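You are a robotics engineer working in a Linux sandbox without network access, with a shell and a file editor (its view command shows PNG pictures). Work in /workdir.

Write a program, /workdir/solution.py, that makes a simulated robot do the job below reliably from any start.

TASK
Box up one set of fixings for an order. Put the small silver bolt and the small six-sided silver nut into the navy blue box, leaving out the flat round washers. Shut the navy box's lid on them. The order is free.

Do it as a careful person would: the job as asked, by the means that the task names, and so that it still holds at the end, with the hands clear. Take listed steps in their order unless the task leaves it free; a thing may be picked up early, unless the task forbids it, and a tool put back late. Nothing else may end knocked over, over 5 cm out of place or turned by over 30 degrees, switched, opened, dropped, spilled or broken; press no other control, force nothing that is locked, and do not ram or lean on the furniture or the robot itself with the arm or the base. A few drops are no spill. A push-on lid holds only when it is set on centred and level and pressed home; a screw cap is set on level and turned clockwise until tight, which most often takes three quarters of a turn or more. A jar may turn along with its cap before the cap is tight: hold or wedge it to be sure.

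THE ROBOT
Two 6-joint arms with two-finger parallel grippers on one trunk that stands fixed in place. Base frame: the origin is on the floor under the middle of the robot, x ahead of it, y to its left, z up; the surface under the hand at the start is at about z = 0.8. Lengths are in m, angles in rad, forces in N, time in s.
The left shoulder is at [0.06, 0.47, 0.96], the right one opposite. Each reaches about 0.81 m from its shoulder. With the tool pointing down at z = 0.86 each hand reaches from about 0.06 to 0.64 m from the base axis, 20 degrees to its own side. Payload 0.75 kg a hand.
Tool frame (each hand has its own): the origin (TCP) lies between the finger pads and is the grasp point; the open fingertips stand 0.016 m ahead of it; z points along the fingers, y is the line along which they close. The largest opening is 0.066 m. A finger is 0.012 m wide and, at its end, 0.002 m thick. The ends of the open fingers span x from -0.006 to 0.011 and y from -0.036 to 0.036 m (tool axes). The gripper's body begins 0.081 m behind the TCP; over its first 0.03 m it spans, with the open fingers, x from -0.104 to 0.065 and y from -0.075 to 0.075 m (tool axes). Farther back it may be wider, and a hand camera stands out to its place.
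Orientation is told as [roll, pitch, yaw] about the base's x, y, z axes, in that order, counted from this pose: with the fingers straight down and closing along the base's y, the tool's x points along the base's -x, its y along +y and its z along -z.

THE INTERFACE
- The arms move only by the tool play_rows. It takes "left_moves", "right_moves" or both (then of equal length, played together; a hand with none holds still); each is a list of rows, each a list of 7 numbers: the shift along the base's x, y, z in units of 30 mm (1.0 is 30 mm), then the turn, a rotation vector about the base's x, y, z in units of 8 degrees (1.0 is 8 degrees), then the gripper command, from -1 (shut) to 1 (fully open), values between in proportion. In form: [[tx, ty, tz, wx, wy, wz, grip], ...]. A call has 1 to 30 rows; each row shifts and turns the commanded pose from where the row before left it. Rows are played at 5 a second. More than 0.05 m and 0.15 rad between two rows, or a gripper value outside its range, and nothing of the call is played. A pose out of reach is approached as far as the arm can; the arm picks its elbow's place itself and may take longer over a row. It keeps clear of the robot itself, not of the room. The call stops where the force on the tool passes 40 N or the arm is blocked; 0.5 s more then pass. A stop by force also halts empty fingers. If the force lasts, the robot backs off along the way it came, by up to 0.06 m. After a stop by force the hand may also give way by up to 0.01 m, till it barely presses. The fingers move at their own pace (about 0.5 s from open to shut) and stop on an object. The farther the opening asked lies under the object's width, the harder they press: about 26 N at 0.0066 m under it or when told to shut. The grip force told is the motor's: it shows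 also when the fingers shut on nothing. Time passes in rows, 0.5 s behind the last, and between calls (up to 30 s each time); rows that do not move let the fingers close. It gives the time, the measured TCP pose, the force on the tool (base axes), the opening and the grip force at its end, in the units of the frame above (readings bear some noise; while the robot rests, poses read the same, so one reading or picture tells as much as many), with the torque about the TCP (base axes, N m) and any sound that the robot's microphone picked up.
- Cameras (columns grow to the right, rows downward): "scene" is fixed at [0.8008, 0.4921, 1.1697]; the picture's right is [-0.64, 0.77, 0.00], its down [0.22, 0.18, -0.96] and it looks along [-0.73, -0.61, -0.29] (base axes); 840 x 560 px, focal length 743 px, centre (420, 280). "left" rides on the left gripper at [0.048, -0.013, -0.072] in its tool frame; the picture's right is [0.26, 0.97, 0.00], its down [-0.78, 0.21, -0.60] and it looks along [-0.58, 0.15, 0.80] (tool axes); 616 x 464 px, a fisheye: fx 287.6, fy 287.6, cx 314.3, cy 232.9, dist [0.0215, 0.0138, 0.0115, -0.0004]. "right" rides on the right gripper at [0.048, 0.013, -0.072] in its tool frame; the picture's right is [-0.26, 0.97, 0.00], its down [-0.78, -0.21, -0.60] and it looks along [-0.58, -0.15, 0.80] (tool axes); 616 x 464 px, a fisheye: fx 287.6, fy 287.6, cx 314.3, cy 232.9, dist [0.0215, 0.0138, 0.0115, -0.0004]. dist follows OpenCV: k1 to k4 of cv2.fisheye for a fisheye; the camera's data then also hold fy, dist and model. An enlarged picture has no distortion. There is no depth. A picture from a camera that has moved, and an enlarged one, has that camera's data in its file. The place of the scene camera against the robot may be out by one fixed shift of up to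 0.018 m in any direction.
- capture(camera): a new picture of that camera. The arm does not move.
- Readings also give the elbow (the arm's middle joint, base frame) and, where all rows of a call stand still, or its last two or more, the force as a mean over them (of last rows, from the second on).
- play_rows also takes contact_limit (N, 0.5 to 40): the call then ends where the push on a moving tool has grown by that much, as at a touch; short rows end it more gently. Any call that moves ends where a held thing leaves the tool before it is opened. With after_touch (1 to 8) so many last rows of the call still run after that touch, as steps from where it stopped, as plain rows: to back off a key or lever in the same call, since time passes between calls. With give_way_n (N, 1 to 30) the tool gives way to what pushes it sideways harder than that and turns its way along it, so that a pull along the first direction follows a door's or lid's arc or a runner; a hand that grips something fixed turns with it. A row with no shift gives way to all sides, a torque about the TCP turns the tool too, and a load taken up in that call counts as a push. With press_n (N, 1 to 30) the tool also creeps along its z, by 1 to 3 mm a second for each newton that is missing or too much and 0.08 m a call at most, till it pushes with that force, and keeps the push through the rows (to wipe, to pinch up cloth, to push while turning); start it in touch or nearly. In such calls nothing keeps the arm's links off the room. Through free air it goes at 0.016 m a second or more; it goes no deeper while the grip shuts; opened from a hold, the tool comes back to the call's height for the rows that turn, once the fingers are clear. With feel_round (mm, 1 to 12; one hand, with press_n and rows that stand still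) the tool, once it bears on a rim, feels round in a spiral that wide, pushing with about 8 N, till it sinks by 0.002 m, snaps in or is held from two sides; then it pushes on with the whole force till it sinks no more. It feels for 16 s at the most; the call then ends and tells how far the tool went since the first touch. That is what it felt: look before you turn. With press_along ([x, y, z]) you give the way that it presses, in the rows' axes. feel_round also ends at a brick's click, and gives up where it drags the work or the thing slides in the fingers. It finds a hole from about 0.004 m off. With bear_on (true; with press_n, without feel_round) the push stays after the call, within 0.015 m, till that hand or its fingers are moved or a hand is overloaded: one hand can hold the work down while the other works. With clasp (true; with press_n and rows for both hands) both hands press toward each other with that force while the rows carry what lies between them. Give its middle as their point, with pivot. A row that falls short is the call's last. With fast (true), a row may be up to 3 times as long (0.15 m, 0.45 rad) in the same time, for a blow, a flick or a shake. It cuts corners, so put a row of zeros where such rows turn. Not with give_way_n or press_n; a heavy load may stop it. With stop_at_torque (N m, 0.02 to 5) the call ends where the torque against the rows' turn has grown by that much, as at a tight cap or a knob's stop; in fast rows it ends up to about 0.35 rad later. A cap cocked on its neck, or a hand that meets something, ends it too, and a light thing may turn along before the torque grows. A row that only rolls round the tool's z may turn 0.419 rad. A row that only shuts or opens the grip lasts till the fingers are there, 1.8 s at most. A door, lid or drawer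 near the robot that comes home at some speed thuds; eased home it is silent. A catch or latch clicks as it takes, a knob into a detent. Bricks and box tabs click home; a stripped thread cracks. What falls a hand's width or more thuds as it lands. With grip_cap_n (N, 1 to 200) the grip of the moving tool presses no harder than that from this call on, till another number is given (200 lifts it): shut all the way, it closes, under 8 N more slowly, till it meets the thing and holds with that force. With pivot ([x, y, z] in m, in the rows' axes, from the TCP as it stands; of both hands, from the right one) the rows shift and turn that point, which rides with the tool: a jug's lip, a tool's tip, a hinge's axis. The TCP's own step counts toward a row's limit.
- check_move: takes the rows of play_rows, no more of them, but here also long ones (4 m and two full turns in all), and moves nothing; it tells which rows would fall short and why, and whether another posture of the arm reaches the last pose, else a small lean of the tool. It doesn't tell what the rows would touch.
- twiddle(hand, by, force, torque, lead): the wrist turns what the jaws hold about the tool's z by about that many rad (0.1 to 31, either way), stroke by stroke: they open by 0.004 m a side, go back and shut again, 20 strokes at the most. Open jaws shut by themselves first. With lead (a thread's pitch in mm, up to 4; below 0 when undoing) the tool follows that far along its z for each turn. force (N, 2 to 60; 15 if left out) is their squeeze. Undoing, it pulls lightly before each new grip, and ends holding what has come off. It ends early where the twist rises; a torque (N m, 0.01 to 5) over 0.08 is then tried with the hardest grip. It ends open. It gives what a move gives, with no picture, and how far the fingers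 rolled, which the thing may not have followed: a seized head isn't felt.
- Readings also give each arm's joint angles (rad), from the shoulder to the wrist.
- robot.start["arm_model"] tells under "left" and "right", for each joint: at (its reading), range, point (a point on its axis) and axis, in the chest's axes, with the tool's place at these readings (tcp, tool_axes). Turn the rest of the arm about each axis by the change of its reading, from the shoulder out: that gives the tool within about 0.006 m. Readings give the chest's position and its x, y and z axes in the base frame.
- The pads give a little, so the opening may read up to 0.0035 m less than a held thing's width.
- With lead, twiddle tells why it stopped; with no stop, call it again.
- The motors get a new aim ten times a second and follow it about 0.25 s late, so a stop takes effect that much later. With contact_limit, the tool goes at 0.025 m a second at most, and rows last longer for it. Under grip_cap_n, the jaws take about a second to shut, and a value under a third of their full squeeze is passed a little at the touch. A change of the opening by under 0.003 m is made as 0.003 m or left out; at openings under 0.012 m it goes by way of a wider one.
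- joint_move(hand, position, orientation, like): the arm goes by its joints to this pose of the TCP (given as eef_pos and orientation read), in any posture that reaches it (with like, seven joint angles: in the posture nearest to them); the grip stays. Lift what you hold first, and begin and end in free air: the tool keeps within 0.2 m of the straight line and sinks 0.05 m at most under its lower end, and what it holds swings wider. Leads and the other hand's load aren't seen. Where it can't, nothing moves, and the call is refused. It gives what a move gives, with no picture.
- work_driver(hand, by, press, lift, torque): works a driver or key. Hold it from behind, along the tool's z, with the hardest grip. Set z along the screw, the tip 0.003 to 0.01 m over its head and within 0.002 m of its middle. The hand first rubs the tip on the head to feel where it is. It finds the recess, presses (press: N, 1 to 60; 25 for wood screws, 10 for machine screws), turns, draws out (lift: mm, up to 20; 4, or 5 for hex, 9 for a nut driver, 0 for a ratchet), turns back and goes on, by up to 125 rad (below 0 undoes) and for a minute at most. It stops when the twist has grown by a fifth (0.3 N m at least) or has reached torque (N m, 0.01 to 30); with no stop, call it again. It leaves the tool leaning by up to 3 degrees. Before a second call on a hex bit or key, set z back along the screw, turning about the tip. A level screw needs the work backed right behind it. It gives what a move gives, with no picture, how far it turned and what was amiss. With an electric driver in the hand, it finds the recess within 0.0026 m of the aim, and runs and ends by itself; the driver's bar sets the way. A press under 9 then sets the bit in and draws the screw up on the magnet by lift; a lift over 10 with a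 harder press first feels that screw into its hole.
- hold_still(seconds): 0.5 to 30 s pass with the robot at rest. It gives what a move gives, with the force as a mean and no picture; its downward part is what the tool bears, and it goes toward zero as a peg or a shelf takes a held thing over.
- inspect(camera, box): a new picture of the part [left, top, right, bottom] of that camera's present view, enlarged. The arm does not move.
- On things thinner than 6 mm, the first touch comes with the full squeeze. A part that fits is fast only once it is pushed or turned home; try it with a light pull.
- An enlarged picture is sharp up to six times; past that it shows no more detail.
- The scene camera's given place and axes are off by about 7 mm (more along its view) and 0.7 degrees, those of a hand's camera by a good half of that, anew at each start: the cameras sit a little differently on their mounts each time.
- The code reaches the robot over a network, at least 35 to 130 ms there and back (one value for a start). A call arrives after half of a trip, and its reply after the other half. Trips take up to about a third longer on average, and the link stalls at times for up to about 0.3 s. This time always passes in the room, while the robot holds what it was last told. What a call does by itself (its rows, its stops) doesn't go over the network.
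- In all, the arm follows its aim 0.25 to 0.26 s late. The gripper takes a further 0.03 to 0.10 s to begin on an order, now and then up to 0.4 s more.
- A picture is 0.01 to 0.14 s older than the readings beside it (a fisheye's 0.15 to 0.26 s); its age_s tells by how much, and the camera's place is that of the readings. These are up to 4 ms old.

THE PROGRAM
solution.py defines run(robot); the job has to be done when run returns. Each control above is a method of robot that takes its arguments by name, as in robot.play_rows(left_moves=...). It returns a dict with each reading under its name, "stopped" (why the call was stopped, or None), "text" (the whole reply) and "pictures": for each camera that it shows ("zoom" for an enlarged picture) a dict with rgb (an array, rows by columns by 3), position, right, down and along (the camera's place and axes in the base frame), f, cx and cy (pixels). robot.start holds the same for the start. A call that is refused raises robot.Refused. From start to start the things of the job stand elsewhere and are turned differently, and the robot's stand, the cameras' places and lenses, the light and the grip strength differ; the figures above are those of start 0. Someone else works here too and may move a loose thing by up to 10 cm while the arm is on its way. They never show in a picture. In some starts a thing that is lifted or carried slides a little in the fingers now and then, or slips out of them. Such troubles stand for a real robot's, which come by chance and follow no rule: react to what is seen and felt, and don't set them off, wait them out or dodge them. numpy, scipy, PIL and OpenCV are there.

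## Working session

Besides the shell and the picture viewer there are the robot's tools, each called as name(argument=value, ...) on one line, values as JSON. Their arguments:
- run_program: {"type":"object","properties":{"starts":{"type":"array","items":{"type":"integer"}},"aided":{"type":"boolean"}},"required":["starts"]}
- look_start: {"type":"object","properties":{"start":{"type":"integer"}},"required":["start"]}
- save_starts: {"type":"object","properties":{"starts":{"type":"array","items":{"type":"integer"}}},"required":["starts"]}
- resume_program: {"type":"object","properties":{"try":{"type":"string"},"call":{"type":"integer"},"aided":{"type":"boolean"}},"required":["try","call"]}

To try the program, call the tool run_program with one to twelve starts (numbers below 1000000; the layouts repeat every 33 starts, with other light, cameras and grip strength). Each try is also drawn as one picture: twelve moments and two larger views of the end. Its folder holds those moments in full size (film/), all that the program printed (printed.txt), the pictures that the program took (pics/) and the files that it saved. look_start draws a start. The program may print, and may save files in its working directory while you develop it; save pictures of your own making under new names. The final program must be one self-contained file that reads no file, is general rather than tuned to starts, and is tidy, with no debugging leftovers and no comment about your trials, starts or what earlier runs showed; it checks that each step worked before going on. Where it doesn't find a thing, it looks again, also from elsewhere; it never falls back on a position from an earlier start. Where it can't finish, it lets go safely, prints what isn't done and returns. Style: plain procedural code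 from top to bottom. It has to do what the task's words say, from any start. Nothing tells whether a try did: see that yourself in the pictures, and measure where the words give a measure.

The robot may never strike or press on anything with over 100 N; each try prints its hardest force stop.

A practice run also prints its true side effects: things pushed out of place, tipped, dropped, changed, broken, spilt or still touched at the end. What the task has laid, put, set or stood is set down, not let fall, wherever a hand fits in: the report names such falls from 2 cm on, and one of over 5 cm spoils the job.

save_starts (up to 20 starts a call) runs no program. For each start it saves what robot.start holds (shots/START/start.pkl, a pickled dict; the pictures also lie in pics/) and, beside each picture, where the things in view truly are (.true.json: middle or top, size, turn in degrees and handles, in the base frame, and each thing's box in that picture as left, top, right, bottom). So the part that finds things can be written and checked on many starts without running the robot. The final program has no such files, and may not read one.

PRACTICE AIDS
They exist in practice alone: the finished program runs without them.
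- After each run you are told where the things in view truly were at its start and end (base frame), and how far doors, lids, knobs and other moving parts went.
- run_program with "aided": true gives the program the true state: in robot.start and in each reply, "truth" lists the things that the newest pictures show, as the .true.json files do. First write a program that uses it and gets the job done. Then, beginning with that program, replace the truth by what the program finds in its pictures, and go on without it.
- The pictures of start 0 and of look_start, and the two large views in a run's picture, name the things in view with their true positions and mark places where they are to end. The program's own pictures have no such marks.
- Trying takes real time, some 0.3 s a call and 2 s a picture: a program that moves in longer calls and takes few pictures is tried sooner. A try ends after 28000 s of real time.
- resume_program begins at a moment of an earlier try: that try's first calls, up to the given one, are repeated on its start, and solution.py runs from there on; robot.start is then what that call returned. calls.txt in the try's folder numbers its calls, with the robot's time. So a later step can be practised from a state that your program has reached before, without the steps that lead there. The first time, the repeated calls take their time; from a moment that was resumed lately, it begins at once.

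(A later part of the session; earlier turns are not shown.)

```bash
cd /workdir; cat dev/src/10* dev/src/20*
```

```text
"""Put the bolt and the nut into the navy box and shut its lid.

A hand pose is [x, y, z, lean about x, lean about y, yaw] of the point midway
between the fingertips. A box is [x, y, yaw, lid angle], with the hinge on its
own +y side. The arms' readings are off by millimetres and degrees, so each
picture is lined up with a map of the table's grain to get the true hand pose.
"""
import itertools

import cv2
import numpy as np
from scipy.optimize import least_squares
from scipy.spatial.transform import Rotation

TABLE = 0.8
SIDE = {"left": 1.0, "right": -1.0}
FINGERS_DOWN = np.diag([-1.0, 1.0, -1.0])
TIP_AHEAD = 0.016       # fingertips ahead of the TCP
TIP_HALF = 0.005        # half the width of a fingertip
WRIST_BACK = 0.216      # wrist centre behind the fingertips
ARM_LENGTH = 0.607      # shoulder to wrist centre
WRIST_BEND = 2.2        # the wrist's limit
FULL_OPEN = 0.066
SAFE_Z = TABLE + 0.19   # fingertips clear the open lid, even when the arm sags
UP = np.array([0.0, 0.0, 1.0, 0.0, 0.0, 0.0])

PARTS = ("bolt", "nut")
PART_WIDTH = 0.010
RELEASE = 0.019         # opening that lets go of a part
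CARRY = 0.055           # height over the table at which a part is carried

BOX_HALF = np.array([0.075, 0.046])
BOX_HEIGHT = 0.036
BOX_WALL = 0.004
BOX_FLOOR = TABLE + BOX_WALL
HINGE_Z = TABLE + 0.037
LID_LENGTH = 0.096

WORK_AREA = np.array([[0.19, -0.36], [0.60, 0.33]])

# A grid on the table is (corner x, corner y, metres a cell, rows, columns).
MAP = (0.10, -0.55, 0.001, 600, 1100)


# ---------------------------------------------------------------- geometry

def axes_of(pose):
    """Tool axes, as columns, of one hand pose or of an array of them."""
    pose = np.asarray(pose, float)
    lean = Rotation.from_rotvec(pose[..., 3:] * [1, 1, 0])
    yaw = Rotation.from_rotvec(pose[..., 3:] * [0, 0, 1])
    return (lean * yaw).as_matrix() @ FINGERS_DOWN


def wrap(angle, period=2 * np.pi):
    return (angle + period / 2) % period - period / 2


def bearing(arm, point):
    """Direction from the arm's shoulder to a point."""
    return np.arctan2(point[1] - arm["shoulder"][1], point[0] - arm["shoulder"][0])


def pose_of(arm, tips, axes):
    """The hand pose with these fingertips and tool axes."""
    z = axes[:, 2]
    lean = np.array([z[1], -z[0], 0.0]) / np.sinc(np.arccos(np.clip(-z[2], -1, 1)) / np.pi)
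    level = Rotation.from_rotvec(-lean).as_matrix() @ axes @ FINGERS_DOWN
    ahead = bearing(arm, tips)
    return np.r_[tips, lean[:2], ahead + wrap(np.arctan2(level[1, 0], level[0, 0]) - ahead)]


def strain(arm, poses):
    """How far (rad) the hand has to lean out to keep elbow and wrist within their limits; below 0 it is spare."""
    fingers = axes_of(poses)[..., 2]
    wrist = poses[..., :3] - WRIST_BACK * fingers - arm["shoulder"]
    far = np.linalg.norm(wrist, axis=-1)
    bend = np.arccos((wrist * fingers).sum(-1) / far) - np.arccos(np.minimum(far / ARM_LENGTH, 0.97))
    return np.maximum((far - ARM_LENGTH) / WRIST_BACK, (bend - WRIST_BEND) / 2)


def in_reach(arm, poses, spare=0.1):
    """The poses, leant away from the shoulder as far as the arm needs to get there."""
    poses = np.array(poses, float)
    ahead = bearing(arm, poses.T)
    for _ in range(6):
        more = np.clip(strain(arm, poses) + spare, 0, 0.15)
        poses[..., 3] += more * np.sin(ahead)
        poses[..., 4] -= more * np.cos(ahead)
    return poses


def spin(yaw):
    return np.array([[np.cos(yaw), -np.sin(yaw), 0], [np.sin(yaw), np.cos(yaw), 0], [0, 0, 1]])


def placed(points, x, y, yaw):
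    """Points of a thing's own frame in the base frame."""
    return np.asarray(points, float) @ spin(yaw).T + [x, y, 0]


def in_box_frame(points, box):
    return (np.asarray(points, float) - [box[0], box[1], 0]) @ spin(box[2])


def between(start, end, step, turn=0.12):
    """Evenly spaced poses after start, up to and including end."""
    change = end - start
    count = max(np.linalg.norm(change[:3]) / step, (np.hypot(*change[3:5]) + abs(change[5])) / turn)
    return np.linspace(start, end, int(count) + 2)[1:]


def finger_slices(opening, side):
    """Outlines of one finger at several heights, in the hand's frame."""
    slices = []
    for back in np.linspace(0, 0.09, 13):
        half = np.interp(back, [0, 0.055, 0.066, 0.08], [TIP_HALF, 0.023, 0.029, 0.02])
        thick = np.interp(back, [0, 0.05, 0.07], [0.0025, 0.021, 0.025])
        slices.append([[x, side * (opening / 2 + y), -back]
                       for x in np.linspace(-half, half, 5) for y in (0, thick)])
    return np.array(slices)


# ---------------------------------------------------------------- pictures

def told_camera(picture):
    """Camera axes (as columns) and place according to the readings."""
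    u, _, v = np.linalg.svd(np.stack([picture[k] for k in ("right", "down", "along")], 1))
    return u @ v, np.array(picture["position"], float)


def fisheye_radius(picture, angle):
    return angle * np.polyval([*picture["dist"][::-1], 1.0], angle ** 2)


def to_pixels(picture, points):
    """Pixels of points given in the camera's own frame."""
    if picture.get("model") == "fisheye":
        off = np.maximum(np.hypot(points[..., 0], points[..., 1]), 1e-9)
        scale = fisheye_radius(picture, np.minimum(np.arctan2(off, points[..., 2]), 1.6)) / off
    else:
        scale = 1 / np.maximum(points[..., 2], 1e-4)
    focal = [picture["f"], picture.get("fy", picture["f"])]
    return points[..., :2] * scale[..., None] * focal + [picture["cx"], picture["cy"]]


def to_rays(picture, pixels):
    """Unit rays of a hand camera's pixels, in the camera's own frame."""
    flat = (pixels - [picture["cx"], picture["cy"]]) / [picture["f"], picture.get("fy", picture["f"])]
    radius = np.maximum(np.linalg.norm(flat, axis=-1), 1e-9)
    angle = np.arctan(radius)
    if picture.get("model") == "fisheye":
        table = np.linspace(0, 1.6, 1000)
        angle = np.interp(radius, fisheye_radius(picture, table), table)
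    return np.c_[flat * (np.sin(angle) / radius)[:, None], np.cos(angle)]


def camera_of(view):
    """True camera axes and place of a view."""
    axes = axes_of(view["pose"])
    return axes @ view["arm"]["lens_axes"], view["pose"][:3] + axes @ view["arm"]["lens"]


def project(view, points):
    axes, place = camera_of(view)
    return to_pixels(view["picture"], (points - place) @ axes)


def cast(place, points, height):
    """Where the lines from a place through the points meet a level plane."""
    way = points - place
    return place + way * ((height - place[2]) / np.minimum(way[..., 2:], -1e-3))


def grid_round(centre, half, cell):
    count = int(2 * half / cell)
    return centre[0] - half, centre[1] - half, cell, count, count


def grid_points(grid, height):
    x, y, cell, rows, columns = grid
    i, j = np.mgrid[:rows, :columns]
    return np.dstack([x + i * cell, y + j * cell, np.full(i.shape, height)])


def flatten(view, grid, height=TABLE):
    """The picture laid out on a level grid, and which cells it shows."""
    pixels = project(view, grid_points(grid, height)).astype(np.float32)
    rgb = cv2.remap(view["picture"]["rgb"].astype(np.float32), pixels, None, cv2.INTER_LINEAR)
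    return rgb, cv2.remap(view["clear"], pixels, None, cv2.INTER_NEAREST) > 0


def blueness(rgb):
    """About -0.6 on the wood, 0 on metal and 0.4 on the navy box."""
    soft = cv2.GaussianBlur(rgb, (0, 0), 0.8)
    return (soft[..., 2] - soft[..., 0]) / (soft[..., 2] + soft[..., 0] + 12)


def is_wood(rgb):
    red = np.ascontiguousarray(rgb[..., 0])
    return (blueness(rgb) < -0.2) & (red > 45) & (red > 0.55 * cv2.dilate(red, np.ones((5, 5))))


def grow(mask, cells):
    disc = cv2.getStructuringElement(cv2.MORPH_ELLIPSE, (2 * cells + 1, 2 * cells + 1))
    return cv2.dilate(mask.astype(np.uint8), disc) > 0


def make_view(arm, picture):
    """A picture with its hand pose and a mask of what the fingers leave clear."""
    axes, place = told_camera(picture)
    tool = axes @ arm["lens_axes"].T
    told = pose_of(arm, place - tool @ arm["told_lens"], tool)
    hidden = np.zeros(picture["rgb"].shape[:2], np.uint8)
    if picture.get("model") == "fisheye":
        rows, columns = np.indices(hidden.shape)
        hidden[np.hypot(columns - picture["cx"], rows - picture["cy"]) > 1.16 * picture["f"]] = 1
    for side in (-1, 1):
        slices = (finger_slices(arm["opening"], side) - arm["lens"]) @ arm["lens_axes"]
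        pixels = np.clip(to_pixels(picture, slices), -2e4, 2e4).astype(np.int32)
        for low, high in zip(pixels, pixels[1:]):
            cv2.fillConvexPoly(hidden, cv2.convexHull(np.vstack([low, high])), 1)
    clear = ~grow(hidden, int(0.012 * picture["f"]))
    return {"arm": arm, "picture": picture, "told": told, "pose": told + arm["error"],
            "clear": clear.astype(np.uint8)}


# ---------------------------------------------------------------- moving

def make_arm(start, name):
    arm = {"name": name, "error": np.zeros(6), "errors seen": [], "grip": FULL_OPEN,
           "shoulder": np.add(start["arm_model"][name]["point"][1], start["chest position"])}
    take_readings(arm, start)
    arm["aim"] = arm["told"].copy()
    axes, place = told_camera(start["pictures"][name])
    arm["lens_axes"] = axes_of(arm["told"]).T @ axes
    arm["lens"] = arm["told_lens"] = axes_of(arm["told"]).T @ (place - arm["told"][:3])
    return arm


def take_readings(arm, reply):
    axes = Rotation.from_euler("xyz", reply[arm["name"] + "_orientation"]).as_matrix() @ FINGERS_DOWN
    arm["told"] = pose_of(arm, reply[arm["name"] + "_eef_pos"] + TIP_AHEAD * axes[:, 2], axes)
    arm["opening"] = reply[arm["name"] + "_opening"]


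def where(arm):
    """Best knowledge of the hand's true pose."""
    return arm["told"] + arm["error"]


def note_error(view):
    view["arm"]["error"] = view["pose"] - view["told"]
    view["arm"]["errors seen"].append((view["pose"][:2], view["arm"]["error"]))


def expect_error(arm, pose):
    """Take on the error of the readings that was seen nearest to a pose, the newest by preference."""
    places, errors = zip(*arm["errors seen"])
    age = 1 - 0.5 ** np.arange(len(places))[::-1]
    arm["error"] = errors[np.argmin(np.linalg.norm(places - pose[:2], axis=1) + 0.06 * age)]


def play(robot, arm, aims, step=0.025, rest=1):
    """Lead the commanded pose through the aims. False if the hand does not follow."""
    poses = [arm["aim"]]
    for aim in aims:
        poses.extend(in_reach(arm, between(poses[-1], aim, step), 0.045))
    poses = np.array(poses + [poses[-1]] * rest)
    axes = axes_of(poses)
    shifts = np.diff(poses[:, :3] - TIP_AHEAD * axes[:, :, 2], axis=0) / 0.03
    turns = Rotation.from_matrix(axes[1:] @ axes[:-1].transpose(0, 2, 1)).as_rotvec() / np.radians(8)
    rows = np.c_[shifts, turns, np.full(len(turns), 2 * arm["grip"] / FULL_OPEN - 1)].tolist()
    for first in range(0, len(rows), 30):
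        reply = robot.play_rows(**{arm["name"] + "_moves": rows[first:first + 30]})
        take_readings(arm, reply)
        if reply["stopped"] or "out of reach" in reply["text"]:
            print("A move fell short:", reply["stopped"] or "out of reach")
            arm["aim"] = arm["told"].copy()
            return False
    arm["aim"] = poses[-1]
    return np.linalg.norm((arm["aim"] - arm["told"])[:3]) < 0.05


def nudge(robot, arm, change, step=0.01):
    return play(robot, arm, [arm["aim"] + change], step)


def set_grip(robot, arm, opening):
    arm["grip"] = float(np.clip(opening, 0, FULL_OPEN))
    play(robot, arm, [], rest=4)


# ---------------------------------------------------------------- calibration

def find_lens(arm, pictures):
    """Place the camera on its hand from where the two open fingertips show."""
    backdrop = np.max([p["rgb"][..., 0] for p in pictures], axis=0).astype(np.float32)
    normal, moment = np.zeros((3, 3)), np.zeros(3)
    for side in (-1, 1):
        corner = np.array([TIP_HALF, side * arm["opening"] / 2, 0])
        probe = np.array([corner, corner + [0.001, 0, 0], corner - [0, side * 0.001, 0]])
        centre, *beside = to_pixels(pictures[0], (probe - arm["told_lens"]) @ arm["lens_axes"])
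        outward = sum((p - centre) / np.linalg.norm(p - centre) for p in beside)
        patch = cv2.getRectSubPix(backdrop, (101, 101), tuple(centre))
        patch = cv2.resize(patch, None, fx=5, fy=5, interpolation=cv2.INTER_CUBIC)
        dark = patch < (np.percentile(patch, 3) + np.percentile(patch, 80)) / 2
        _, labels, stats, _ = cv2.connectedComponentsWithStats(dark.astype(np.uint8))
        finger = np.argwhere(labels == 1 + np.argmax(stats[1:, 4]))[:, ::-1]
        out = finger @ outward
        pixel = centre + (finger[out > out.max() - 2].mean(0) - 252) / 5
        ray = arm["lens_axes"] @ to_rays(pictures[0], pixel[None])[0]
        normal += np.eye(3) - np.outer(ray, ray)
        moment += corner - ray * (ray @ corner)
    lens = np.linalg.solve(normal, moment)
    if np.linalg.norm(lens - arm["told_lens"]) < 0.02:
        arm["lens"] = lens


def grain_of(view):
    """The wood's grain on the map grid, and a weight that is zero off the wood."""
    rgb, shown = flatten(view, MAP)
    wood = ~grow(~(shown & is_wood(rgb)), 3)
    place = camera_of(view)[1]
    far = np.linalg.norm(grid_points(MAP, TABLE) - place, axis=2)
    steep = (place[2] - TABLE) / far
    wood = (wood & (far / steep < 0.75) & (steep > 0.35)).astype(np.float32)
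    shade = np.log(rgb[..., 1] + 10) * wood
    fine, broad = (cv2.GaussianBlur(shade, (0, 0), s) / (cv2.GaussianBlur(wood, (0, 0), s) + 1e-6)
                   for s in (1.0, 5.0))
    return np.clip(fine - broad, -0.12, 0.12) * wood, (wood * (steep / far) ** 4).astype(np.float32)


def match_grain(one, other, search):
    """Pairs of table points at which two grain pictures show the same patch."""
    half, pairs = 18, []
    reach = half + search
    shared = cv2.blur(((one[1] > 0) & (other[1] > 0)).astype(np.float32), (2 * half + 1,) * 2) > 0.85
    stride = int(np.clip(np.sqrt(shared.sum() / 120), 8, 30))
    for i in range(reach, MAP[3] - reach, stride):
        for j in range(reach, MAP[4] - reach, stride):
            if not shared[i, j]:
                continue
            score = cv2.matchTemplate(other[0][i - reach:i + reach + 1, j - reach:j + reach + 1],
                                      one[0][i - half:i + half + 1, j - half:j + half + 1],
                                      cv2.TM_CCOEFF_NORMED)
            _, best, _, (b, a) = cv2.minMaxLoc(score)
            if best < 0.6 or not (0 < a < 2 * search and 0 < b < 2 * search):
                continue
            peak = score[a - 1:a + 2, b - 1:b + 2].astype(float)
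            slope = np.array([peak[2, 1] - peak[0, 1], peak[1, 2] - peak[1, 0]]) / 2
            cross = (peak[0, 2] + peak[2, 0] - peak[0, 0] - peak[2, 2]) / 4
            curve = np.array([[2 * best - peak[0, 1] - peak[2, 1], cross],
                              [cross, 2 * best - peak[1, 0] - peak[1, 2]]])
            if np.linalg.eigvalsh(curve)[0] > 0.01:
                shift = np.array([a, b]) - search + np.clip(np.linalg.solve(curve, slope), -1, 1)
                pairs.append([[i, j, 0], [i + shift[0], j + shift[1], 0]])
    return np.reshape(pairs, (-1, 2, 3)) * MAP[2] + [MAP[0], MAP[1], TABLE]


def rays_to(view, points):
    axes, place = camera_of(view)
    return (points - place) @ axes


def landing(camera, rays):
    axes, place = camera
    return cast(place, place + rays @ axes.T, TABLE)[:, :2]


def softened(misses, unit=0.0005):
    """Misses in a unit, with the large ones counting for little."""
    misses = misses.ravel() / unit
    return np.sign(misses) * np.sqrt(np.log1p(misses ** 2))


def survey_misses(errors, views, links):
    """How badly pose errors (one for each view) fit the matches and the readings."""
    errors = errors.reshape(-1, 6)
    cameras = [camera_of({**view, "pose": view["told"] + error}) for view, error in zip(views, errors)]
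    misses = [softened(landing(cameras[a], rays_a) - landing(cameras[b], rays_b))
              for a, b, rays_a, rays_b in links]
    for name in SIDE:
        own = errors[[view["arm"]["name"] == name for view in views]]
        misses.append(own.mean(0) / np.repeat([0.001, 0.05], 3))
        misses.append(((own - own.mean(0)) / np.repeat([0.002, 0.01], 3)).ravel())
    return np.concatenate(misses)


def map_table(views):
    """Correct the views' poses till their grain agrees, and blend it into one map."""
    errors = np.zeros((len(views), 6))
    for search, both_hands in ((32, False), (32, True), (4, True)):
        grains = [grain_of(view) for view in views]
        links = []
        for a, b in itertools.combinations(range(len(views)), 2):
            if both_hands or views[a]["arm"] is views[b]["arm"]:
                pairs = match_grain(grains[a], grains[b], search)
                links.append((a, b, rays_to(views[a], pairs[:, 0]), rays_to(views[b], pairs[:, 1])))
        errors = least_squares(survey_misses, errors.ravel(), x_scale=0.01, max_nfev=25, ftol=1e-4,
                               args=(views, links)).x.reshape(-1, 6)
        for view, error in zip(views, errors):
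            view["pose"] = view["told"] + error
    for view in views:
        note_error(view)
    grains = [grain_of(view) for view in views]
    weight = sum(w for _, w in grains)
    return sum(g * w for g, w in grains) / (weight + 1e-6), weight


def view_misses(error, view, rays, points, unit):
    seen = landing(camera_of({**view, "pose": view["told"] + error}), rays)
    return np.r_[softened(seen - points, unit), (error - view["arm"]["error"]) / np.repeat([0.003, 0.015], 3)]


def look(robot, arm, grain):
    """Take a picture with a hand, and correct that hand's pose by the grain in it."""
    view = make_view(arm, robot.capture(camera=arm["name"])["pictures"][arm["name"]])
    arm["told"], fitted = view["told"], dict(view)
    for search, unit in ((40, 0.003), (8, 0.0005), (3, 0.0005)):
        pairs = match_grain(grain_of(fitted), grain, search)
        if len(pairs) < 15:
            debug("NO GRAIN", search, len(pairs))
            return view
        fit = least_squares(view_misses, fitted["pose"] - view["told"], x_scale=0.01, ftol=1e-5,
                            args=(view, rays_to(fitted, pairs[:, 0]), pairs[:, 1, :2], unit))
        fitted["pose"] = view["told"] + fit.x
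    note_error(fitted)
    return fitted


def enlarge(robot, view, point, half):
    """An enlarged view of the square round a point; the hand has not moved since view."""
    corners = project(view, point + half * np.array([[1, 1, 0], [1, -1, 0], [-1, 1, 0], [-1, -1, 0]]))
    size = view["clear"].shape[::-1]
    low = np.clip(corners.min(0), 0, np.subtract(size, 24))
    high = np.clip(corners.max(0), low + 24, size)
    reply = robot.inspect(camera=view["arm"]["name"], box=[int(v) for v in (*low, *high)])
    return make_view(view["arm"], reply["pictures"]["zoom"])


def rest_pose(arm):
    return np.array([0.29, 0.41 * SIDE[arm["name"]], TABLE + 0.24, 0, 0, 0])


def survey(robot, arms):
    """Pictures of the whole work area from both hands, which end up at rest."""
    views = []
    for arm in sorted(arms, key=lambda a: abs(a["told"][1]), reverse=True):
        name, side = arm["name"], SIDE[arm["name"]]
        other = next(a for a in arms if a is not arm)
        inner = max(0.06, side * other["told"][1] + 0.24)
        pictures = [robot.start["pictures"][name]]
        stops = [[x, side * y, TABLE + z, 0, 0, 0]
                 for x, y, z in ((0.26, inner, 0.24), (0.41, max(inner, 0.1), 0.22), (0.44, 0.28, 0.2))]
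        for stop in (*stops, rest_pose(arm)):
            play(robot, arm, [np.array(stop)], rest=3)
            pictures.append(robot.capture(camera=name)["pictures"][name])
        find_lens(arm, pictures)
        views += [make_view(arm, picture) for picture in pictures]
    return views
```

```bash
cd /workdir; cat dev/src/30* dev/src/40*
```

```text
# ---------------------------------------------------------------- shapes

def block(xs, ys, zs):
    return np.array(list(itertools.product(xs, ys, zs)), float)


def prism(radius, sides, low, high):
    angles = np.arange(sides) * 2 * np.pi / sides
    return np.array([[radius * np.cos(a), radius * np.sin(a), z] for a in angles for z in (low, high)])


def lid_point(box, along, radius, angle):
    """A point that far along the hinge and from it, at that lid angle."""
    own = [along, BOX_HALF[1] - radius * np.cos(angle), HINGE_Z + radius * np.sin(angle)]
    return placed(own, *box[:3])


def box_solids(box):
    body = block(BOX_HALF[0] * np.array([-1, 1]), BOX_HALF[1] * np.array([-1, 1]), (TABLE, HINGE_Z))
    lid = [lid_point(box, along, radius, box[3])
           for along in (-BOX_HALF[0], BOX_HALF[0]) for radius in (0, LID_LENGTH)]
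    return [placed(body, *box[:3]), np.array(lid)]


def box_shift(one, other):
    """How far the corners of two boxes lie apart, on average."""
    return np.linalg.norm(np.vstack(box_solids(one)) - np.vstack(box_solids(other)), axis=1).mean()


def part_shapes():
    """The ways in which parts rest on a level top, as convex solids to be gripped along y at the origin.

    The period is the turn in degrees that gives an equal grip; doubt counts against the rare ways.
    """
    tipped, on_edge = Rotation.from_euler("zy", [[90, 97], [90, 90]], degrees=True).inv().as_matrix()
    bolt = [prism(0.0057, 6, -0.0140, -0.0100), prism(0.0029, 12, -0.0100, 0.0060)]
    nut = prism(0.0057, 6, -0.0023, 0.0023)
    shapes = [("bolt", [solid @ tipped + [0, 0, 0.0036] for solid in bolt], 180, 0),
              ("bolt", [solid + [0, 0, 0.014] for solid in bolt], 60, 0.08),
              ("nut", [nut + [0, 0, 0.0026]], 60, 0),
              ("nut", [placed(nut @ on_edge, 0, 0, np.pi / 2) + [0, 0, 0.005]], 180, 0.08),
              ("washer", [prism(0.009, 24, 0, 0.0015)], 15, 0)]
    return [dict(zip(("kind", "solids", "period", "doubt"), shape)) for shape in shapes]


def outline_sum(solids, place, grid, height, values):
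    """Sum of a grid's values, and count of its cells, behind the solids as seen from a place."""
    cells = [(cast(place, solid, height)[:, :2] - grid[:2]) / grid[2] for solid in solids]
    low = np.clip(np.vstack(cells).min(0), 0, np.subtract(grid[3:], 1)).astype(int)
    high = np.clip(np.vstack(cells).max(0) + 2, low + 1, grid[3:]).astype(int)
    mask = np.zeros(high - low, np.uint8)
    for corners in cells:
        corners = np.clip((corners - low)[:, ::-1] * 16, -1e6, 1e6).round().astype(np.int32)
        cv2.fillConvexPoly(mask, cv2.convexHull(corners), 1, shift=4)
    return float((values[low[0]:high[0], low[1]:high[1]] * mask).sum()), int(mask.sum())


def climb(score, start, steps, rounds):
    """Pattern search for the highest score; the steps are halved each round."""
    best, at = score(start), np.array(start, float)
    moves = np.vstack([steps, -np.asarray(steps)])
    for _ in range(rounds):
        improved = True
        while improved:
            improved = False
            for change in moves:
                value = score(at + change)
                if value > best:
                    best, at, improved = value, at + change, True
        moves = moves / 2
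    return best, at


# ---------------------------------------------------------------- finding the box

def box_evidence(view, grain):
    """For each map cell: positive where the box may hide it, negative where it can't."""
    rgb, shown = flatten(view, MAP)
    navy = (blueness(rgb) > 0.3) & (rgb[..., 1] > 1.45 * rgb[..., 0]) & (rgb[..., 0] < 70)
    evidence = np.where(navy | grow(grain[1] > 0, 3), 1.0, -0.1)
    evidence[is_wood(rgb)] = -1
    return (evidence * shown).astype(np.float32), navy & shown


def fit_box(views, grain, guess=None):
    """The box whose outline fits the views best, and how well, from 0 to 1.

    With a guess, only boxes close to it and with its lid angle are tried.
    """
    evidence, navy = zip(*(box_evidence(view, grain) for view in views))
    places = [camera_of(view)[1] for view in views]

    def total(box, values):
        solids = box_solids(box)
        return sum(outline_sum(solids, place, MAP, TABLE, v)[0] for place, v in zip(places, values))

    def score(box):
        if not 0 <= box[3] <= 2.7:
            return -np.inf
        drift = 0 if guess is None else np.abs(box - guess) @ [12000, 12000, 600, 0]
        return total(box, evidence) - drift

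    steps = np.diag([0.008, 0.008, 0.12, 0.16])
    if guess is not None:
        starts, steps = [guess], steps[:3]
    else:
        votes = cv2.blur(np.sum(navy, 0).astype(np.float32), (81, 81))
        centre = np.array(np.unravel_index(votes.argmax(), votes.shape)) * MAP[2] + MAP[:2]
        rough = [climb(score, [*centre, yaw, lid], 2 * steps, 2)
                 for yaw in np.radians(np.arange(0, 360, 45)) for lid in (0.4, 1.9)]
        starts = [box for _, box in sorted(rough, key=lambda fit: -fit[0])[:3]]
    box = max((climb(score, start, steps, 5) for start in starts), key=lambda fit: fit[0])[1]
    navy = np.array(navy) & (grain[1] > 0)
    stray = navy.sum() - total(box, navy)
    return box, (total(box, evidence) - stray) / (total(box, np.abs(evidence)) + stray + 1000)


# ---------------------------------------------------------------- finding the parts

def metal_blobs(view, grid, height):
    """Masks on the grid of the small silvery things that a view shows, with their middles."""
    rgb, shown = flatten(view, grid, height)
    cell = grid[2]
    small = cv2.resize(rgb, None, fx=cell / 0.002, fy=cell / 0.002, interpolation=cv2.INTER_AREA)
    ground = cv2.resize(cv2.medianBlur(small.astype(np.uint8), 17), shown.shape[::-1]).astype(np.float32)
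    soft = cv2.GaussianBlur(rgb, (0, 0), max(0.6, 0.0003 / cell))
    blue, ground_blue = blueness(rgb), blueness(ground)
    on_wood = (blue > 0.55 * ground_blue) & (soft[..., 0] > 0.27 * ground[..., 0])
    on_dark = grow((blue > -0.2) & (soft[..., 0] > 1.4 * ground[..., 0] + 10), int(0.0005 / cell))
    gleam = soft[..., 0] > 1.6 * ground[..., 0] + 35
    metal = (np.where(ground_blue < -0.2, on_wood, on_dark) & shown).astype(np.uint8)
    metal = ~grow(~grow(metal, int(0.0007 / cell)), int(0.0007 / cell))
    _, labels, stats, _ = cv2.connectedComponentsWithStats((~metal).astype(np.uint8), connectivity=4)
    metal |= (stats[:, 4] * cell ** 2 < 60e-6)[labels]
    metal = grow(~grow(~metal, round(0.0016 / cell)), round(0.0016 / cell))
    count, labels, stats, middles = cv2.connectedComponentsWithStats(metal.astype(np.uint8))
    wood, blobs = is_wood(rgb), []
    for k in set(range(1, count)) - {*labels[[0, -1]].ravel(), *labels[:, [0, -1]].ravel()}:
        if 35e-6 < stats[k, 4] * cell ** 2 < 330e-6 and max(stats[k, 2:4]) * cell < 0.028:
            blob = labels == k
            ring = grow(blob, round(0.005 / cell)) & ~grow(blob, round(0.002 / cell)) & shown
            lies_on_wood = np.median(ground_blue[blob]) < -0.2
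            if ring.any() and np.mean(wood[ring] == lies_on_wood) > 0.7 and (lies_on_wood or gleam[blob].any()):
                blobs.append((blob, middles[k, ::-1] * cell + grid[:2]))
    return blobs


def fit_part(view, grid, blob, middle, floor, shapes):
    """The shape and pose whose outline fits a blob best."""
    place, values, fits = camera_of(view)[1], blob.astype(np.float32), []
    size = values.sum()
    for shape in shapes:
        def overlap(at):
            solids = [placed(solid, *at) + [0, 0, floor] for solid in shape["solids"]]
            shared, drawn = outline_sum(solids, place, grid, floor + 0.003, values)
            return shared / (drawn + size - shared)

        centre = np.mean([solid.mean(0) for solid in shape["solids"]], 0)
        starts = [[*(middle - placed(centre, 0, 0, yaw)[:2]), yaw] for yaw in np.radians(range(0, 360, 15))]
        for start in sorted(starts, key=overlap)[-4:]:
            fit, (x, y, yaw) = climb(overlap, start, np.diag([0.0008, 0.0008, 0.12]), 4)
            fits.append({**shape, "at": np.array([x, y, floor]), "yaw": yaw, "fit": fit})
    return max(fits, key=lambda part: part["fit"] - part["doubt"])


def in_box(point, box):
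    return bool(np.all(np.abs(in_box_frame([point[0], point[1], 0], box)[:2]) < BOX_HALF))


def in_sight(view, point, box):
    """Whether the camera's line to a point passes the box, with more room the higher it runs."""
    line = np.linspace(point, camera_of(view)[1], 200)
    return (box_distance(line, box) - 0.07 * (line[:, 2] - TABLE)).min() > -0.003


def spots_in(view, box):
    """Places in the work area where a view shows something small and silvery."""
    spots = [np.r_[middle, TABLE + 0.004] for _, middle in metal_blobs(view, MAP, TABLE + 0.004)
             if np.all(middle > WORK_AREA[0]) and np.all(middle < WORK_AREA[1])]
    return [spot for spot in spots if in_sight(view, spot, box)]


def parts_round(robot, view, centre, half, shapes):
    """The parts that an enlarged picture shows on the level square round a point, nearest first."""
    close = enlarge(robot, view, centre, half)
    grid = grid_round(centre, half + 0.004, 0.0002)
    parts = [fit_part(close, grid, blob, middle, centre[2], shapes)
             for blob, middle in metal_blobs(close, grid, centre[2] + 0.003)]
    debug("parts", [(p["kind"], p["period"], p["at"], round(p["yaw"], 2), round(float(p["fit"]), 2)) for p in parts])
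    return sorted(parts, key=lambda part: np.linalg.norm(part["at"] - centre))
# ---------------------------------------------------------------- planning

def corner_distance(*gaps):
    """Signed distance to a solid, from the signed gaps to its faces."""
    gaps = np.array(gaps)
    return np.linalg.norm(np.maximum(gaps, 0), axis=0) + np.minimum(gaps.max(0), 0)


def box_distance(points, box):
    """Distance of points to the box's walls and lid."""
    x, y, z = np.moveaxis(in_box_frame(points, box), -1, 0)
    outside = corner_distance(abs(x) - BOX_HALF[0], abs(y) - BOX_HALF[1])
    walls = corner_distance(abs(outside + BOX_WALL / 2) - BOX_WALL / 2, z - TABLE - BOX_HEIGHT)
    out, up = BOX_HALF[1] - y, z - HINGE_Z
    radius, off = out * np.cos(box[3]) + up * np.sin(box[3]), up * np.cos(box[3]) - out * np.sin(box[3])
    lid = corner_distance(abs(x) - BOX_HALF[0], abs(radius - LID_LENGTH / 2) - LID_LENGTH / 2, abs(off) - 0.002)
    return np.minimum(walls, lid)


def hand_points(arm, opening):
    """Points on the fingers, rail, motor and cameras, and on the camera's line to the fingertips."""
    span = np.linspace
    return np.vstack([
        *(finger_slices(opening, side)[:, [0, 1, -2, -1]].reshape(-1, 3) for side in (-1, 1)),
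        block(span(-0.021, 0.021, 3), span(-0.077, 0.077, 10), (-0.088, -0.112)),
        block(span(-0.032, 0.032, 3), span(-0.04, 0.04, 3), (-0.11, -0.135, -0.16, -0.19)),
        block(span(-0.106, -0.055, 4), span(-0.026, 0.026, 4), (-0.122, -0.15)),
        block(*[(-0.011, 0.011)] * 3) + arm["told_lens"] + [0.007, 0, -0.01],
        span(arm["lens"] * 0.2, arm["lens"], 8)])


def clearance(arm, poses, opening, box, others, load=()):
    """For each pose, the room between the hand with its load and everything round it."""
    own = np.vstack([hand_points(arm, opening), *load])
    points = poses[:, None, :3] + own @ axes_of(poses).transpose(0, 2, 1)
    plinth = points - arm["shoulder"] - [0.128, 0, -0.125]
    room = np.minimum(box_distance(points, box), corner_distance(plinth[..., 0], plinth[..., 2]))
    room = np.minimum(room, np.where(own[:, 2] < -0.05, points[..., 2] - TABLE, 1))
    for other in others:
        room = np.minimum(room, np.linalg.norm(points - other, axis=2) - 0.011)
    return (room + 0.07 * np.minimum(own[:, 2], 0)).min(1)


def raised(arm, poses, height, slant=False):
    """Poses at a height over these: straight up, or back along the fingers."""
    poses = np.array(poses, float)
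    fingers = axes_of(poses)[..., 2]
    poses[..., :3] += height * (fingers / fingers[..., 2:] if slant else UP[:3])
    return in_reach(arm, poses)


def cheapest(arm, poses, costs, styles, box, others, load=()):
    """The best plan among poses and (opening, slant, cost) styles, or None.

    A stretched arm, a wrist wound far round and little room on the way all add to the cost.
    """
    spare, wound = -strain(arm, poses), abs(poses[:, 5] - bearing(arm, poses.T))
    costs = costs + 4 * np.maximum(0.22 - spare, 0) + 0.08 * wound ** 2
    order = [k for k in np.argsort(costs) if spare[k] > 0.1 and wound[k] < 2.5]
    best = {"cost": 12.0}
    for (opening, slant, extra), first in itertools.product(styles, range(0, len(order), 200)):
        batch = np.array(order[first:first + 200])
        total, room = costs[batch] + extra, np.ones(len(batch))
        for height in (0, 0.035, 0.015, 0.06, 0.09, 0.12):
            alive = total < best["cost"]
            if alive.any():
                way = raised(arm, poses[batch[alive]], height, slant)
                room[alive] = np.minimum(room[alive], clearance(arm, way, opening, box, others, load))
                total = costs[batch] + extra + 5 * np.maximum(1 - room / 0.012, 0) ** 2
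        if total.min() < best["cost"]:
            best = {"pose": poses[batch[total.argmin()]], "opening": opening, "slant": slant, "cost": total.min()}
    return best if "pose" in best else None


def tip_corners(opening):
    return block((-TIP_HALF, TIP_HALF), (-opening / 2 - 0.002, opening / 2 + 0.002), (0,))


def plan_grasp(arm, part, box, others):
    """How to take a bolt across its shank or a nut across its flats, or None."""
    facing, skew, pitch, roll = np.radians(list(itertools.product(
        range(0, 360, part["period"]), (-24, -12, 0, 12, 24), range(-40, 41, 8), (-10, -5, 0, 5, 10)))).T
    turns = Rotation.from_euler("xyz", np.c_[roll, pitch, part["yaw"] + facing + skew])
    poses = []
    for axes, tilt in zip(turns.as_matrix() @ FINGERS_DOWN, pitch):
        pinch = axes[:, 0] * [1, 1, 0] * np.clip(-tilt / 0.6, -1, 1) * 0.003
        lowest = (tip_corners(PART_WIDTH) @ axes[2]).min()
        poses.append(pose_of(arm, part["at"] - pinch - [0, 0, lowest], axes))
    styles = ((0.026, False, 0), (0.026, True, 0.3), (0.018, False, 1), (0.018, True, 1.3))
    return cheapest(arm, np.array(poses), 9 * skew ** 2 + 5 * pitch ** 2 + 70 * roll ** 2, styles, box, others)


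def load_of(part, pose):
    """The corners of a part in the frame of the hand that takes it at this pose."""
    corners = placed(np.vstack(part["solids"]), 0, 0, part["yaw"]) + part["at"]
    return (corners - pose[:3]) @ axes_of(pose)


def plan_set_down(arm, load, sites, tilts, box, others):
    """How to set the load down at one of the (x, y, z, cost) sites, or None."""
    leans = [(0, 0)] + [(tilt * np.cos(way), tilt * np.sin(way))
                        for tilt in np.radians(tilts) for way in np.radians(range(0, 360, 30))]
    turns = np.array([[0, 0, 0, *lean, bearing(arm, sites[0]) + yaw]
                      for lean in leans for yaw in np.radians(range(-135, 136, 15))])
    turns[:, 2] = 0.005 - (axes_of(turns)[:, 2] @ np.vstack([load, tip_corners(RELEASE)]).T).min(1)
    poses = (turns + np.pad(sites[:, None, :3], ((0, 0), (0, 0), (0, 3)))).reshape(-1, 6)
    costs = np.repeat(sites[:, 3], len(turns)) + 3 * (poses[:, 3:5] ** 2).sum(1)
    return cheapest(arm, poses, costs, [(RELEASE, False, 0)], box, others, [load])


def plan_into_box(arm, load, box, others):
    own = block((-0.042, -0.025, 0, 0.025, 0.042), (-0.016, -0.008, 0, 0.01), (BOX_FLOOR,))
    sites = np.c_[placed(own, *box[:3]), 10 * abs(abs(own[:, 0]) - 0.025)]
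    return plan_set_down(arm, load, sites, (8, 16, 24, 32), box, others)


def plan_handover(arm, load, box, others, grain):
    """How to lay the load on bare table where both arms reach it well, or None."""
    bare = ~grow(grain[1] == 0, 35)
    points = grid_points(MAP, TABLE)[::20, ::20][bare[::20, ::20]]
    farther = np.hypot(points[:, 0] - arm["shoulder"][0], abs(points[:, 1]) + abs(arm["shoulder"][1]))
    room = np.min([box_distance(points + [0, 0, z], box) for z in (0.02, 0.08, 0.125)], 0)
    for other in others:
        room = np.minimum(room, np.linalg.norm(points - other, axis=1) + 0.03)
    costs = (30 * np.maximum(farther - 0.57, 0) + 25 * np.maximum(0.08 - room, 0)
             + np.linalg.norm(points - where(arm)[:3], axis=1))
    sites = np.c_[points, costs][np.argsort(costs)[:12]]
    return plan_set_down(arm, load, sites, (10, 20), box, others) if len(sites) else None


def plan_transfer(arms, part, box, others, times_lifted):
    """The arm and grasp for a part, and whether it goes straight into the box or is handed over."""
    choices = []
    for arm in arms:
        grasp = plan_grasp(arm, part, box, others)
        if grasp:
            drop = plan_into_box(arm, load_of(part, grasp["pose"]), box, others)
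            if drop:
                choices.append((grasp["cost"] + drop["cost"], arm, grasp, True))
            choices.append((grasp["cost"] + 3 + 4 * times_lifted, arm, grasp, False))
    return min(choices, key=lambda choice: choice[0])[1:] if choices else None


def plan_carry(arm, start, end, box, others, load):
    """The poses along the lowest way from one pose to another that has room."""
    for height in np.linspace(TABLE + CARRY, SAFE_Z, 10):
        corners = [start, *(raised(arm, pose, max(height - pose[2], 0)) for pose in (start, end)), end]
        way = in_reach(arm, np.vstack([between(a, b, 0.01, 0.08) for a, b in zip(corners, corners[1:])]))
        room = clearance(arm, way, PART_WIDTH, box, others, [load])
        if room.min() > min(0.014, room[0] - 0.002, room[-1] - 0.002):
            break
    return way


def plan_look(arms, point, box):
    """The arm and pose from which a hand's camera best sees a point past the box."""
    choices, point = [], np.array([point[0], point[1], TABLE])
    for arm, turn, back in itertools.product(arms, (0, 1, -1, 2, -2), np.arange(0, 0.25, 0.02)):
        yaw = bearing(arm, point) + turn
        pose = np.r_[placed([-back, 0, SAFE_Z], *point[:2], yaw), 0, 0, yaw]
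        out = np.linalg.norm(pose[:2] - arm["shoulder"][:2])
        sight = box_distance(np.linspace(point, pose[:3] + axes_of(pose) @ arm["lens"], 100), box).min()
        cost = (abs(turn) + 8 * back + out + 300 * max(0.014 - sight, 0)
                + 1000 * max(out - 0.53, 0.25 - out, WORK_AREA[0, 0] - pose[0], 0))
        choices.append((cost, arm, pose))
    return min(choices, key=lambda choice: choice[0])[1:]
```

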